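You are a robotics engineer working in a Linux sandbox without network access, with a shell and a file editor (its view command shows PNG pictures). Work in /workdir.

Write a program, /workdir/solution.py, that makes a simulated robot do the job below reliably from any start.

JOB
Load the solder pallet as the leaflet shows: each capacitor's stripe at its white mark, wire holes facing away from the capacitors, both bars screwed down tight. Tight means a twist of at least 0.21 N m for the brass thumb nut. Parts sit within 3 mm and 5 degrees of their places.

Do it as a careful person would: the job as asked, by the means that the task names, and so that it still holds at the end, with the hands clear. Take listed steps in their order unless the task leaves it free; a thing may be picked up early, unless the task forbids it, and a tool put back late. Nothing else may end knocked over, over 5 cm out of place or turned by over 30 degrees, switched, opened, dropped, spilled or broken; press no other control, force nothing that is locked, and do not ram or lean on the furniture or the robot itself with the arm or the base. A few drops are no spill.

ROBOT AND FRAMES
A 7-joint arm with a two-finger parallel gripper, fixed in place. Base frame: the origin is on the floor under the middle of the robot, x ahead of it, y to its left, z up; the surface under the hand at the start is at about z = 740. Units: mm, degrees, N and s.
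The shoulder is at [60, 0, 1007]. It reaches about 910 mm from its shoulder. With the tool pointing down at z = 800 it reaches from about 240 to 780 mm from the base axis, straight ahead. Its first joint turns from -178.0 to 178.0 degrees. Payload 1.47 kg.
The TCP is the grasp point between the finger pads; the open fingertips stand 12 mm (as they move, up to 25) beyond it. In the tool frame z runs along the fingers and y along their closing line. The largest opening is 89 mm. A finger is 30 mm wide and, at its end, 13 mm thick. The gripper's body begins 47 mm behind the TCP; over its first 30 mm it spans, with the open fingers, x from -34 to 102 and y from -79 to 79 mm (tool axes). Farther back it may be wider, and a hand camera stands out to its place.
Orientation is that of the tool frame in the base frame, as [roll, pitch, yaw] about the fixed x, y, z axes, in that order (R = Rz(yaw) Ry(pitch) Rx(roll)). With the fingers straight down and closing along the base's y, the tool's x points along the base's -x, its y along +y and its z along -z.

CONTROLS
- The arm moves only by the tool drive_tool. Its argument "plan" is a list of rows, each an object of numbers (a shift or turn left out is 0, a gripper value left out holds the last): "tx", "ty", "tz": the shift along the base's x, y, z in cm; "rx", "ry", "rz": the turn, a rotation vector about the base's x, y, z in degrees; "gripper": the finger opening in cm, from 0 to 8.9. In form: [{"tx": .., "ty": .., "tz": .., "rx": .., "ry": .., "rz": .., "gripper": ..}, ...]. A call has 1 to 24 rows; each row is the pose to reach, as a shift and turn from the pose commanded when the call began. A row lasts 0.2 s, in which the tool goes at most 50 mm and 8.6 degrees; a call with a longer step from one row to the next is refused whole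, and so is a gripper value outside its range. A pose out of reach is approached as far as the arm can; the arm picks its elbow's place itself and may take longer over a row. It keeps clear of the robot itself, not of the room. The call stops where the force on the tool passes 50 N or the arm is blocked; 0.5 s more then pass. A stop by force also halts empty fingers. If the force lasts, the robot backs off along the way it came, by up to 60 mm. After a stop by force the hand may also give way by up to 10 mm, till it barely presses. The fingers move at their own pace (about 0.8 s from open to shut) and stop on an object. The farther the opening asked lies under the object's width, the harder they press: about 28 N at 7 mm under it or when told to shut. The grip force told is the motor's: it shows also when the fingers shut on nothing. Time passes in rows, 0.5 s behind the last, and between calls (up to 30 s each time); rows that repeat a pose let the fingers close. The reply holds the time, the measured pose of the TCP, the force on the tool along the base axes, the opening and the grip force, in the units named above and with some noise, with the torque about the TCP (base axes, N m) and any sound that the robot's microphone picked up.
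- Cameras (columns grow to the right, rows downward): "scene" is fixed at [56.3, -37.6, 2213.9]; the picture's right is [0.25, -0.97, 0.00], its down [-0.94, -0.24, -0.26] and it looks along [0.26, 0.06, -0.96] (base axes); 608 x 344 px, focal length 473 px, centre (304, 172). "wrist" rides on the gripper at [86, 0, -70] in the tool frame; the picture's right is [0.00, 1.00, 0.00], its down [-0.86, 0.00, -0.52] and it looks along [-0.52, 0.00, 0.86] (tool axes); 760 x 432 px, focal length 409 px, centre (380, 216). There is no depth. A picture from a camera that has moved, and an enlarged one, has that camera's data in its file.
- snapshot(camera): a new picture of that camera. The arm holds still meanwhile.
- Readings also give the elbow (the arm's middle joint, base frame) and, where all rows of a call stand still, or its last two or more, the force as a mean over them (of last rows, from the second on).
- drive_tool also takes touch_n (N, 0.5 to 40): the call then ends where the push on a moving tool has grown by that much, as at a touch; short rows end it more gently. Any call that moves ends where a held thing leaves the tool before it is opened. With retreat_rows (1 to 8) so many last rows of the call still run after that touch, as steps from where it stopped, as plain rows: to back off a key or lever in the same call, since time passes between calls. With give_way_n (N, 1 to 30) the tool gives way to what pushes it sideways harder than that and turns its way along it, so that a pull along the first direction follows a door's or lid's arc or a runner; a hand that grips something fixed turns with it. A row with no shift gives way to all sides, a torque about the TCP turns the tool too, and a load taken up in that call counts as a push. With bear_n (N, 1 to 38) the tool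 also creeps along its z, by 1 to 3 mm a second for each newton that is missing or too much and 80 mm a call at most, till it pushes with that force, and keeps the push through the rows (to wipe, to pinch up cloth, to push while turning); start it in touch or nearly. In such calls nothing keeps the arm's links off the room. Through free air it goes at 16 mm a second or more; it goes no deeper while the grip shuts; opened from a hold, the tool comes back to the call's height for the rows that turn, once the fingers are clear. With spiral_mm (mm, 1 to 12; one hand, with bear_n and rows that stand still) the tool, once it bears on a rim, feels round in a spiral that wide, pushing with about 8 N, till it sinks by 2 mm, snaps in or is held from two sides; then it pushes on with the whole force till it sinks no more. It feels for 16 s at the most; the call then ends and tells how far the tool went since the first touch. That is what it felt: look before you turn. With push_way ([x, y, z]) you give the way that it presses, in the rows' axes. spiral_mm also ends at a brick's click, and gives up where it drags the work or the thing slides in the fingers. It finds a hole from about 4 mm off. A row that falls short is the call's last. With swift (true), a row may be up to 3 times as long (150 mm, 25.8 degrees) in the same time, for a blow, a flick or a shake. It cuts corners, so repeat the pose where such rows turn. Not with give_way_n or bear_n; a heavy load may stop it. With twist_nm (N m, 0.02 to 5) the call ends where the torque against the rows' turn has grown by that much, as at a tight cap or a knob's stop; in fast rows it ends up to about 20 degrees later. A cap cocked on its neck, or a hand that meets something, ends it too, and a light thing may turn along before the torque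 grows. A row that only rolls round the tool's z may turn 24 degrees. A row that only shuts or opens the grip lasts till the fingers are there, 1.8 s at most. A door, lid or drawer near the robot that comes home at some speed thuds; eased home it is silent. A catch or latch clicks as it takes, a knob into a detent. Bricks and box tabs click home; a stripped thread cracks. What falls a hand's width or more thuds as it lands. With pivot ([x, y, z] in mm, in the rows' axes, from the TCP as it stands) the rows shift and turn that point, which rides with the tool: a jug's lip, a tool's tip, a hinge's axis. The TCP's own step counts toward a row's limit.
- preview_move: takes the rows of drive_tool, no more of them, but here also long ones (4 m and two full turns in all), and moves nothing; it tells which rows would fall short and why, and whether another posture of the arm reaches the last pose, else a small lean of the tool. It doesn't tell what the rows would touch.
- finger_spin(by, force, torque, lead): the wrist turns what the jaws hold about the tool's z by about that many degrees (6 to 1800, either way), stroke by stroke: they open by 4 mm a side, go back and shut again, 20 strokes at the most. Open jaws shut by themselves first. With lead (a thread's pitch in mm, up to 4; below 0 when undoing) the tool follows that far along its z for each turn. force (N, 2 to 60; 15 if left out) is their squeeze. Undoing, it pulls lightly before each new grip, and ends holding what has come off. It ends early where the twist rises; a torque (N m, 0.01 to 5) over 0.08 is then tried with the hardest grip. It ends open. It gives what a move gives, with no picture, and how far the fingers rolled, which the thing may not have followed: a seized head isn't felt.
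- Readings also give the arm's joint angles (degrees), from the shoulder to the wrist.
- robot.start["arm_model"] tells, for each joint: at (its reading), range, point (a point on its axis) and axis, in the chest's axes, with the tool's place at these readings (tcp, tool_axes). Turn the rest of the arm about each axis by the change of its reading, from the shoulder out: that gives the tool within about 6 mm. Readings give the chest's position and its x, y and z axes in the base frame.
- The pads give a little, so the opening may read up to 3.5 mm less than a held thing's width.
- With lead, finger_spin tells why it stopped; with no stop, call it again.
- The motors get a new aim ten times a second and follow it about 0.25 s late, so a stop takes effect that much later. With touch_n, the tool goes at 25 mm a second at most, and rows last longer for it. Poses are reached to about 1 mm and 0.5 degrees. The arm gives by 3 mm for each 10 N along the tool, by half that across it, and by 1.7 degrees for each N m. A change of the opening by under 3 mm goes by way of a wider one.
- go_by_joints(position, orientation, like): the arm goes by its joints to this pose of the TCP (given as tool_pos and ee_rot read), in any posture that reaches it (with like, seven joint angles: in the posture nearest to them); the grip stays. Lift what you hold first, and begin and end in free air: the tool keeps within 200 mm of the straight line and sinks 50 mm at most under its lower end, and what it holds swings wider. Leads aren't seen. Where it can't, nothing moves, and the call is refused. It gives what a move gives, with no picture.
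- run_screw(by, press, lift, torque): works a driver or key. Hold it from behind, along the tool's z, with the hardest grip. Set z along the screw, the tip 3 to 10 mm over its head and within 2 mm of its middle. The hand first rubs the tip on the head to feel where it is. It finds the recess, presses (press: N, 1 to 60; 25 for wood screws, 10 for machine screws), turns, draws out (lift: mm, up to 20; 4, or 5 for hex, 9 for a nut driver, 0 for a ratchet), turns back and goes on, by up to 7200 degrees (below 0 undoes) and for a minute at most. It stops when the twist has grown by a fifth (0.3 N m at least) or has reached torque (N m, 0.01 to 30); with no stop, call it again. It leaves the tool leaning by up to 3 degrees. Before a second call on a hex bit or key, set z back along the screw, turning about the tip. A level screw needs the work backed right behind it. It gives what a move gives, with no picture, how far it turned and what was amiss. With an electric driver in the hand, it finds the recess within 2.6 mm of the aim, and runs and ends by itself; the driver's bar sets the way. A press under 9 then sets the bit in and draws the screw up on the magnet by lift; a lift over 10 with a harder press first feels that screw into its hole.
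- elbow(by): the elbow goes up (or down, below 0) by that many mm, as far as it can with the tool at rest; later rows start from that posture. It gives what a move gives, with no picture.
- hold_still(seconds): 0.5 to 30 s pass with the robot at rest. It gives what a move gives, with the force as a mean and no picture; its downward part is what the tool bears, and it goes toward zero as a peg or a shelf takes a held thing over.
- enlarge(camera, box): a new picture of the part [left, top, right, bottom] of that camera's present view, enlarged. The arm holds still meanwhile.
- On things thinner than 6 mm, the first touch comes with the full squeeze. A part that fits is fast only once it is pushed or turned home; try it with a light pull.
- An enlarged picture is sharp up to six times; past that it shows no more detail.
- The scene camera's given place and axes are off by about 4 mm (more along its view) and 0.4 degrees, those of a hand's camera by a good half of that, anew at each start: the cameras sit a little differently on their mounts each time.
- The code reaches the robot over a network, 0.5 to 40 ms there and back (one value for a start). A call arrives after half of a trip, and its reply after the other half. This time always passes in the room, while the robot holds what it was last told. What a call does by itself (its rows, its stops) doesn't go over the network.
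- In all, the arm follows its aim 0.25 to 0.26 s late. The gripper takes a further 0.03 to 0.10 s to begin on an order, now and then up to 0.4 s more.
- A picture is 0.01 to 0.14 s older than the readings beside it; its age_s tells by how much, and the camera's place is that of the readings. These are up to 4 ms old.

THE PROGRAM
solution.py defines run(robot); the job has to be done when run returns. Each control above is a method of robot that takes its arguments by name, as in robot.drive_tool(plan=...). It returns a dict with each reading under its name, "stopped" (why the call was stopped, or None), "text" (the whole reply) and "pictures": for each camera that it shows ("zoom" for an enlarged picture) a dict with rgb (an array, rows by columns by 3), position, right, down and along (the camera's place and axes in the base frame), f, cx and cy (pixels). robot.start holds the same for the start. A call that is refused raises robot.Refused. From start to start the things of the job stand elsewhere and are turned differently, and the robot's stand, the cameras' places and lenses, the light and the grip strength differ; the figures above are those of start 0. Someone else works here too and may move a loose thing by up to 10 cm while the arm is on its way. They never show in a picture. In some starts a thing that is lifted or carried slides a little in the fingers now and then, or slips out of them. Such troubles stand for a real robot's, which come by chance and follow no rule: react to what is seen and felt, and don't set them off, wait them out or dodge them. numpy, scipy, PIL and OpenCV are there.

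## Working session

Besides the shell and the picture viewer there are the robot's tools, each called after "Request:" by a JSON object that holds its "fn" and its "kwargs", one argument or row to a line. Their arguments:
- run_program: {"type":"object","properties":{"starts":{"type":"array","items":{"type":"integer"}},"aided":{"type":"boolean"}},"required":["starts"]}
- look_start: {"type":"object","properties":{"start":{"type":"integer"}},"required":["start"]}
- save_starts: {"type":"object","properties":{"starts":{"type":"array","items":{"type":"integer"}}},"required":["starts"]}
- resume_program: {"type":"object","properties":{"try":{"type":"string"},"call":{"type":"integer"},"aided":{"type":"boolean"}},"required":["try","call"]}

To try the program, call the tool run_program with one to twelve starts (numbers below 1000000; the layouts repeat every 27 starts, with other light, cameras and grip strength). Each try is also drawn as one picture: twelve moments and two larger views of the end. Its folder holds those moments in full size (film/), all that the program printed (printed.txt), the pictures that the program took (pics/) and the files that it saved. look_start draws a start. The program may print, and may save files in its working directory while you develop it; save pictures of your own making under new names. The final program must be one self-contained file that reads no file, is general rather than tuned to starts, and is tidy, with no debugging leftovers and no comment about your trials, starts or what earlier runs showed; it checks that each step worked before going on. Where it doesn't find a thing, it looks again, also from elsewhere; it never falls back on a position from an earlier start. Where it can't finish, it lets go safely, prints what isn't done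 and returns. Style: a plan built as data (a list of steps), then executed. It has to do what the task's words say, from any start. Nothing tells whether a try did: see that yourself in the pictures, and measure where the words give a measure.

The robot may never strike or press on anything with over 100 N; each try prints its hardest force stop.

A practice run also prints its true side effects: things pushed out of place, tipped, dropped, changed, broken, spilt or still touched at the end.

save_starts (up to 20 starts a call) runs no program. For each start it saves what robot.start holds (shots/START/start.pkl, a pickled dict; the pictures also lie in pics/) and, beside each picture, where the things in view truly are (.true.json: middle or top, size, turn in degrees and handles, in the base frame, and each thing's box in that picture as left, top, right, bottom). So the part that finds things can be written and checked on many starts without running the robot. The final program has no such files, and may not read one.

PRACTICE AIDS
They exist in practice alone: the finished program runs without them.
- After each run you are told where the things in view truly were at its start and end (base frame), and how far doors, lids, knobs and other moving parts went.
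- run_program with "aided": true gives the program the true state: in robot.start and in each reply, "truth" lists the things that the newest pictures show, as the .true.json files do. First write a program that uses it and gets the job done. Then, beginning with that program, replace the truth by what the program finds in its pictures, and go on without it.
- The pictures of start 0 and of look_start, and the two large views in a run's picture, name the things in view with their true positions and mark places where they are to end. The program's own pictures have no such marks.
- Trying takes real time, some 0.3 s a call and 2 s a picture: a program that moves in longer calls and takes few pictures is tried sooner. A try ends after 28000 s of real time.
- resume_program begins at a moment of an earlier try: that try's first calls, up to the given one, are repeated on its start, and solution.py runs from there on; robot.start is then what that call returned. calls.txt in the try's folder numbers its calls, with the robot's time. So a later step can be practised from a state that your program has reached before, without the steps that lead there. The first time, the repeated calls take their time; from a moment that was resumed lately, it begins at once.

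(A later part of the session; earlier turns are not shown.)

View /workdir/view/ends046.png

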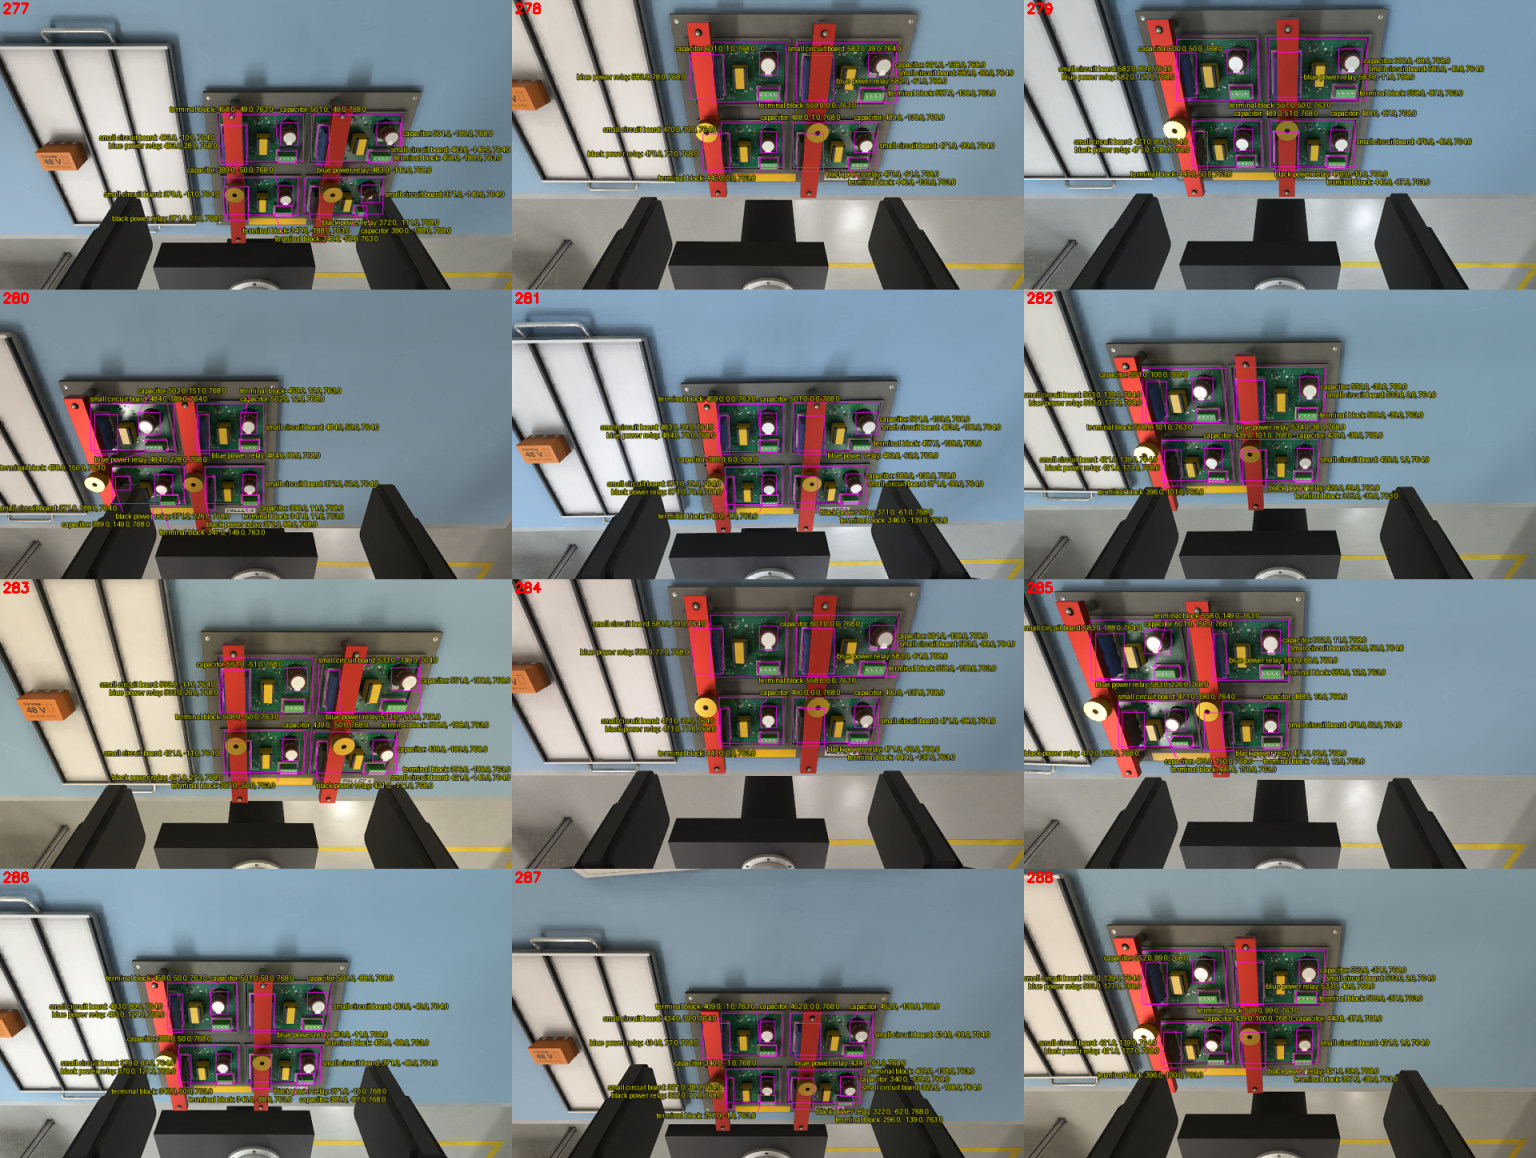

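View /workdir/view/rec046.png

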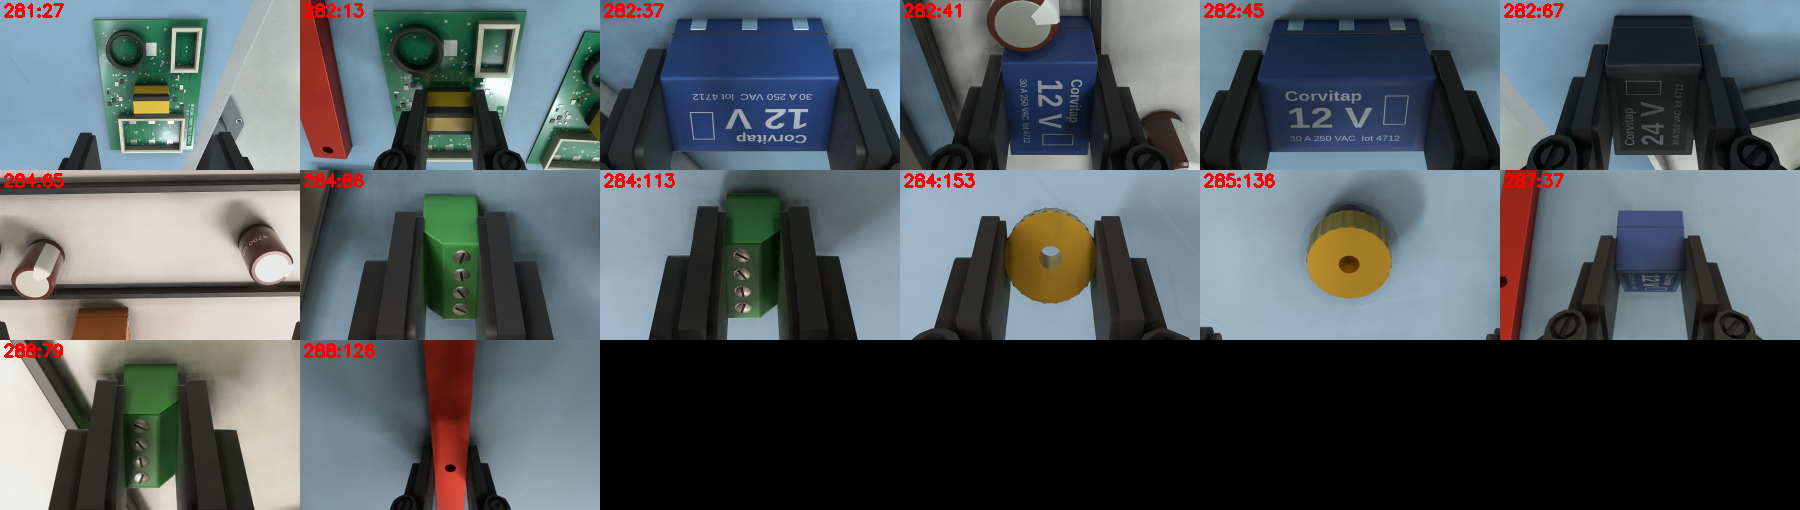

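View /workdir/view/nuts046.png

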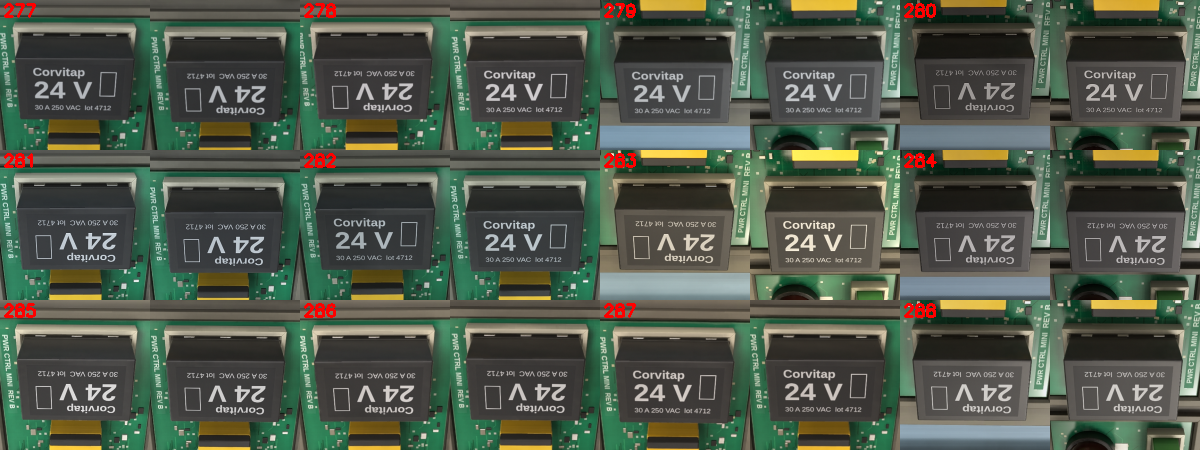

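```bash
cd /workdir && cmp solution.py final_046.py && echo same && python3 -m py_compile solution.py && wc -l solution.py && ls -d runs/046_* && for s in 281 286 287; do echo == $s; ls runs/046_start$s; ls runs/046_start$s/pics | tail -8; ls runs/046_start$s/film; cat runs/046_start$s/printed.txt | tail -5; done
```

```text
same
2278 solution.py
runs/046_start277
runs/046_start278
runs/046_start279
runs/046_start280
runs/046_start281
runs/046_start282
runs/046_start283
runs/046_start284
runs/046_start285
runs/046_start286
runs/046_start287
runs/046_start288
== 281
calls.txt
film
film.png
pics
printed.txt
solution.py
647_zoom.json
647_zoom.png
650_zoom.json
650_zoom.png
653_zoom.json
653_zoom.png
655_zoom.json
655_zoom.png
00_0s.png
01_39s.png
02_106s.png
03_134s.png
04_193s.png
05_275s.png
06_380s.png
07_530s.png
08_730s.png
09_927s.png
10_1123s.png
11_1309s.png
== 286
calls.txt
film
film.png
pics
printed.txt
solution.py
630_zoom.json
630_zoom.png
633_zoom.json
633_zoom.png
636_zoom.json
636_zoom.png
639_zoom.json
639_zoom.png
00_0s.png
01_40s.png
02_106s.png
03_152s.png
04_214s.png
05_298s.png
06_375s.png
07_517s.png
08_712s.png
09_898s.png
10_1107s.png
11_1234s.png
== 287
calls.txt
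film
film.png
pics
printed.txt
solution.py
736_zoom.json
736_zoom.png
739_zoom.json
739_zoom.png
744_zoom.json
744_zoom.png
746_zoom.json
746_zoom.png
00_0s.png
01_38s.png
02_106s.png
03_154s.png
04_214s.png
05_306s.png
06_480s.png
07_658s.png
08_862s.png
09_1009s.png
10_1196s.png
11_1392s.png
```

```bash
cd /workdir && python3 - <<'E'
from PIL import Image, ImageDraw
import glob,os
rows=[]
W,H=380,216
out=Image.new('RGB',(W*5,H*3+0),'white')
for r,s in enumerate((281,286,287)):
    fs=sorted(glob.glob(f'runs/046_start{s}/pics/*.png'),key=lambda f:int(os.path.basename(f).split('_')[0]))[-5:]
    for c,f in enumerate(fs):
        im=Image.open(f).convert('RGB'); im.thumbnail((W,H))
        d=ImageDraw.Draw(im); d.text((3,3),f'{s} {os.path.basename(f)}',fill='yellow')
        out.paste(im,(c*W,r*H))
out.save('check_left_nuts.png')
E
for s in 281 286 287; do echo == $s; tail -30 runs/046_start$s/calls.txt | cut -c1-200; done
```

```text
== 281
573 1252.8 s drive_tool
574 1255.7 s drive_tool
575 1256.8 s drive_tool
576 1258.5 s drive_tool
577 1259.8 s drive_tool
578 1262.9 s drive_tool
579 1264.0 s drive_tool
580 1274.2 s finger_spin
581 1276.1 s drive_tool
582 1276.1 s snapshot
583 1276.4 s enlarge
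584 1280.1 s drive_tool
585 1280.1 s enlarge
586 1283.0 s drive_tool
587 1283.0 s enlarge
588 1285.8 s drive_tool
589 1285.8 s enlarge
590 1288.9 s drive_tool
591 1288.9 s enlarge
592 1292.0 s drive_tool
593 1292.0 s enlarge
594 1293.6 s drive_tool
595 1296.4 s drive_tool
596 1296.4 s enlarge
597 1297.8 s drive_tool
598 1300.5 s drive_tool
599 1300.6 s enlarge
600 1303.4 s drive_tool
601 1303.4 s enlarge
602 1308.6 s drive_tool
== 286
556 1041.5 s drive_tool
557 1042.6 s drive_tool
558 1043.9 s drive_tool
559 1045.7 s drive_tool
560 1045.7 s enlarge
561 1107.2 s finger_spin
562 1166.7 s finger_spin
563 1200.2 s finger_spin
564 1202.2 s drive_tool
565 1202.2 s snapshot
566 1202.4 s enlarge
567 1206.5 s drive_tool
568 1206.5 s enlarge
569 1209.3 s drive_tool
570 1209.3 s enlarge
571 1212.1 s drive_tool
572 1212.1 s enlarge
573 1214.9 s drive_tool
574 1214.9 s enlarge
575 1218.1 s drive_tool
576 1218.1 s enlarge
577 1219.6 s drive_tool
578 1222.3 s drive_tool
579 1222.3 s enlarge
580 1223.7 s drive_tool
581 1226.5 s drive_tool
582 1226.5 s enlarge
583 1229.4 s drive_tool
584 1229.4 s enlarge
585 1234.2 s drive_tool
== 287
661 1207.5 s drive_tool
662 1207.5 s enlarge
663 1269.3 s finger_spin
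664 1329.3 s finger_spin
665 1353.7 s finger_spin
666 1355.6 s drive_tool
667 1355.6 s snapshot
668 1358.8 s enlarge
669 1360.4 s elbow
670 1364.3 s drive_tool
671 1364.3 s enlarge
672 1367.2 s drive_tool
673 1367.2 s enlarge
674 1370.1 s drive_tool
675 1370.1 s enlarge
676 1373.0 s drive_tool
677 1373.0 s enlarge
678 1376.2 s drive_tool
679 1376.2 s enlarge
680 1377.7 s drive_tool
681 1380.4 s drive_tool
682 1380.4 s enlarge
683 1380.8 s preview_move
684 1380.9 s preview_move
685 1381.8 s drive_tool
686 1384.5 s drive_tool
687 1384.5 s enlarge
688 1387.4 s drive_tool
689 1387.4 s enlarge
690 1392.4 s drive_tool
```

View /workdir/check_left_nuts.png

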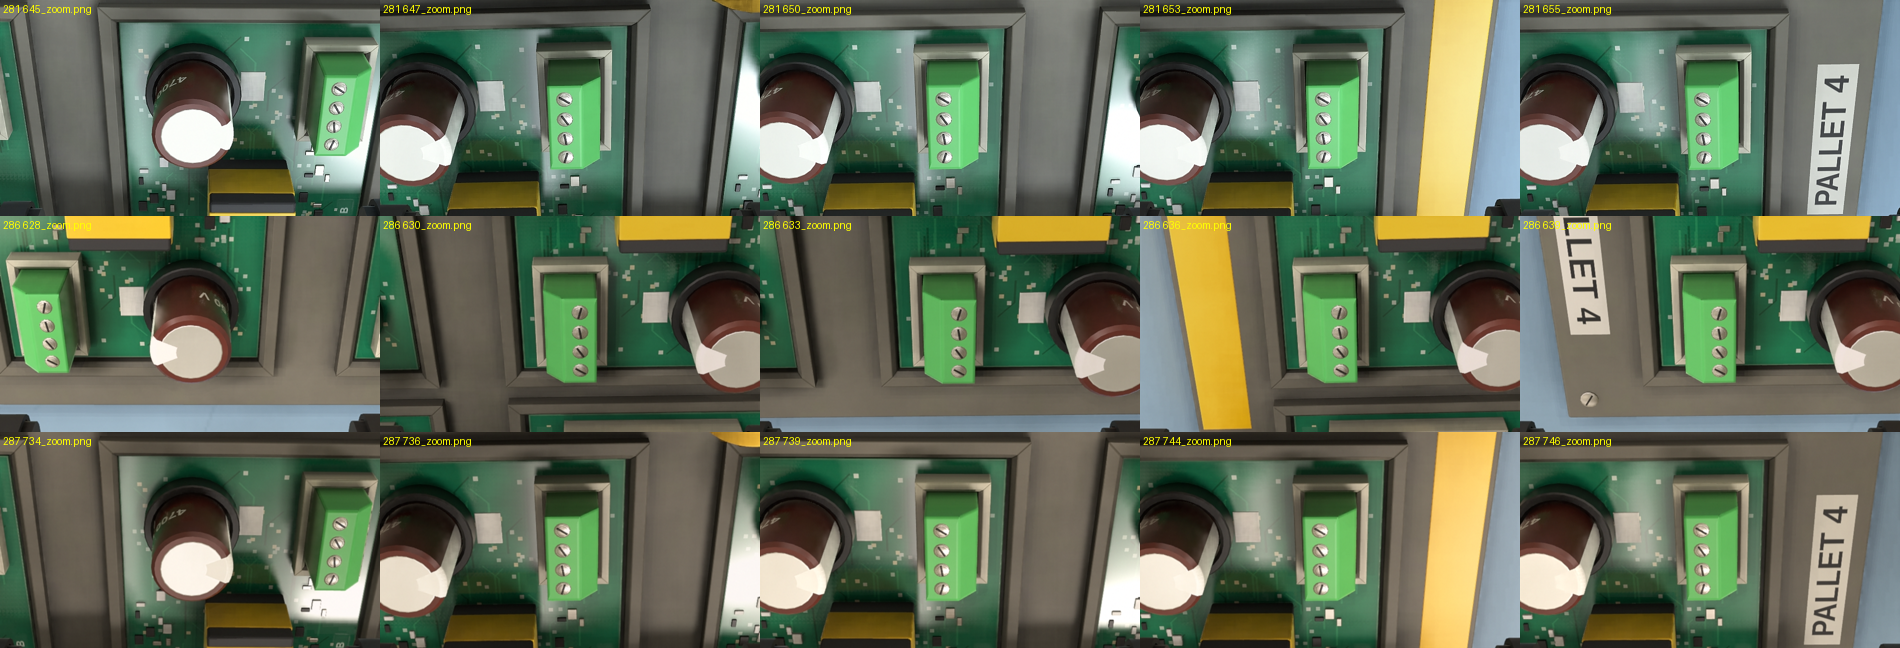

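```bash
cd /workdir && python3 - <<'E'
from PIL import Image, ImageDraw
import glob,os
W,H=475,270
out=Image.new('RGB',(W*4,H*3),'white')
for r,s in enumerate((281,286,287)):
    calls=[l.split() for l in open(f'runs/046_start{s}/calls.txt') if l.split() and l.split()[0].isdigit()]
    fs=sorted(glob.glob(f'runs/046_start{s}/pics/*.png'),key=lambda f:int(os.path.basename(f).split('_')[0]))
    zs=[f for f in fs if 'zoom' in f]
    en=[int(c[0]) for c in calls if c[-1]=='enlarge']
    sp=[int(c[0]) for c in calls if c[-1]=='finger_spin']
    print(s,len(zs),len(en),sp)
    print([ (c[0],c[-1]) for c in calls if sp[0]-3<=int(c[0])<=sp[-1]+4 and c[-1]!='drive_tool'])
    off=len(zs)-len(en)
    idx=[]
    for p in sp:
        k=next(i for i,e in enumerate(en) if e>p)
        if k not in idx: idx.append(k)
    print([(en[k],os.path.basename(zs[k+off])) for k in idx])
    for c,k in enumerate(idx[-4:]):
        im=Image.open(zs[k+off]).convert('RGB'); im.thumbnail((W,H))
        ImageDraw.Draw(im).text((3,3),f'{s} call {en[k]}',fill='red')
        out.paste(im,(c*W,r*H))
out.save('check_left_nuts2.png')
E
```

```text
281 100 100 [509, 510, 511, 528, 561, 562, 563, 580]
[('508', 'enlarge'), ('509', 'finger_spin'), ('510', 'finger_spin'), ('511', 'finger_spin'), ('528', 'finger_spin'), ('530', 'snapshot'), ('531', 'enlarge'), ('533', 'enlarge'), ('539', 'enlarge'), ('542', 'enlarge'), ('543', 'snapshot'), ('555', 'enlarge'), ('560', 'enlarge'), ('561', 'finger_spin'), ('562', 'finger_spin'), ('563', 'finger_spin'), ('580', 'finger_spin'), ('582', 'snapshot'), ('583', 'enlarge')]
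[(531, '581_zoom.png'), (583, '637_zoom.png')]
286 105 105 [527, 528, 529, 561, 562, 563]
[('526', 'enlarge'), ('527', 'finger_spin'), ('528', 'finger_spin'), ('529', 'finger_spin'), ('531', 'snapshot'), ('532', 'enlarge'), ('534', 'enlarge'), ('539', 'enlarge'), ('542', 'enlarge'), ('543', 'snapshot'), ('553', 'enlarge'), ('560', 'enlarge'), ('561', 'finger_spin'), ('562', 'finger_spin'), ('563', 'finger_spin'), ('565', 'snapshot'), ('566', 'enlarge')]
[(532, '583_zoom.png'), (566, '620_zoom.png')]
287 112 112 [631, 632, 633, 663, 664, 665]
[('630', 'enlarge'), ('631', 'finger_spin'), ('632', 'finger_spin'), ('633', 'finger_spin'), ('635', 'snapshot'), ('636', 'enlarge'), ('638', 'enlarge'), ('643', 'enlarge'), ('647', 'enlarge'), ('648', 'snapshot'), ('655', 'enlarge'), ('662', 'enlarge'), ('663', 'finger_spin'), ('664', 'finger_spin'), ('665', 'finger_spin'), ('667', 'snapshot'), ('668', 'enlarge'), ('669', 'elbow')]
[(636, '690_zoom.png'), (668, '725_zoom.png')]
```

View /workdir/check_left_nuts2.png

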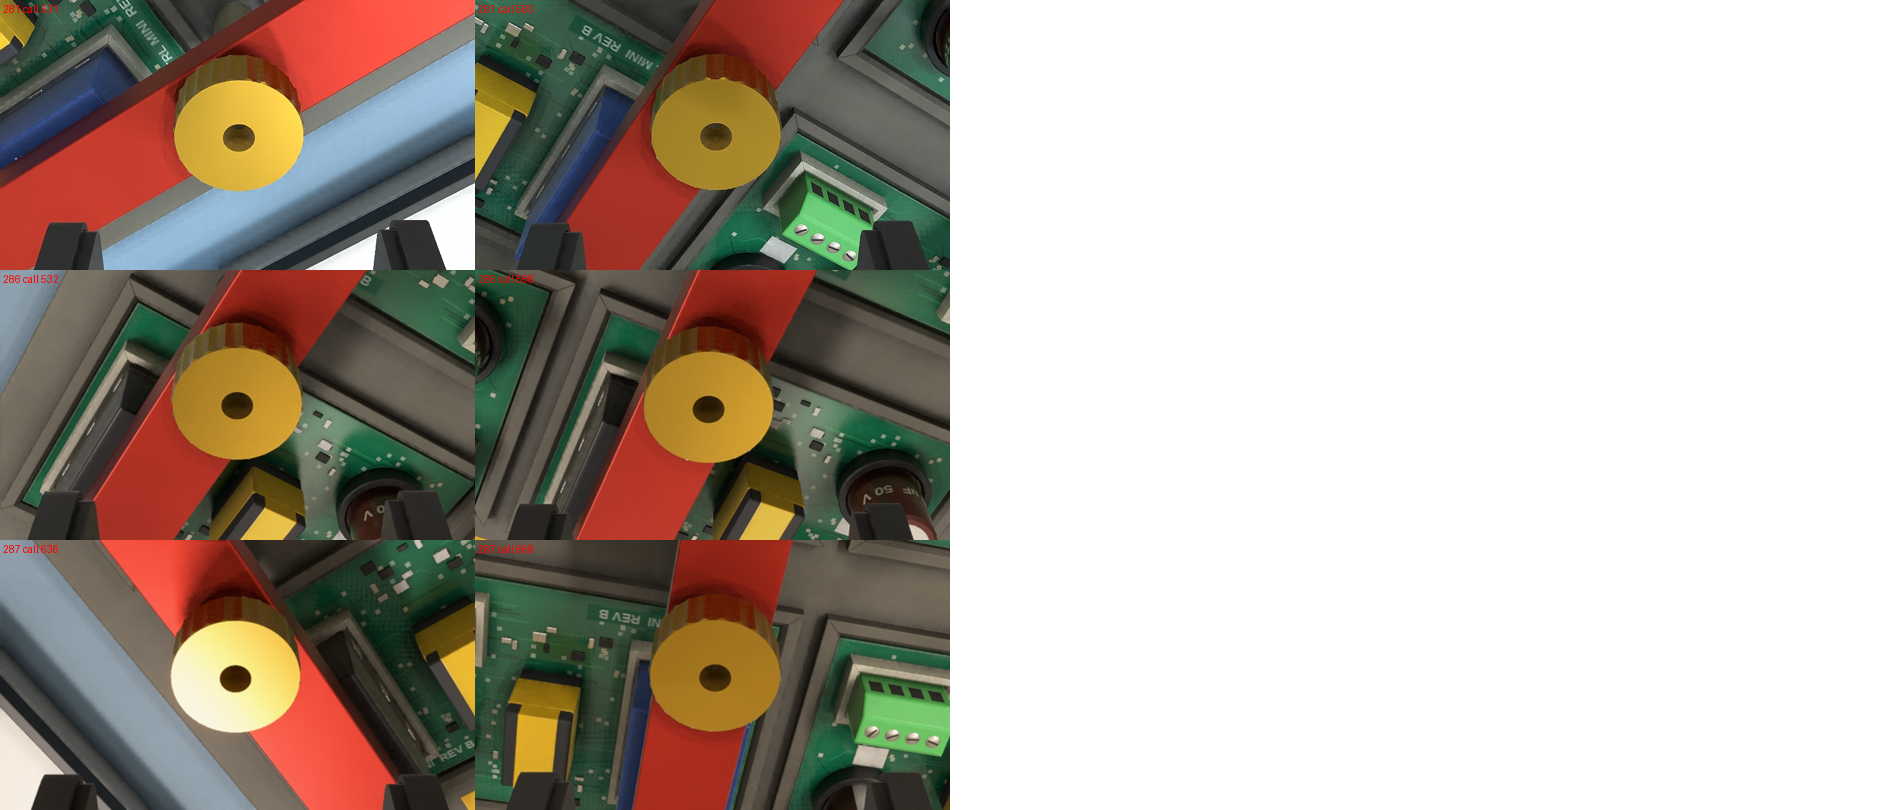

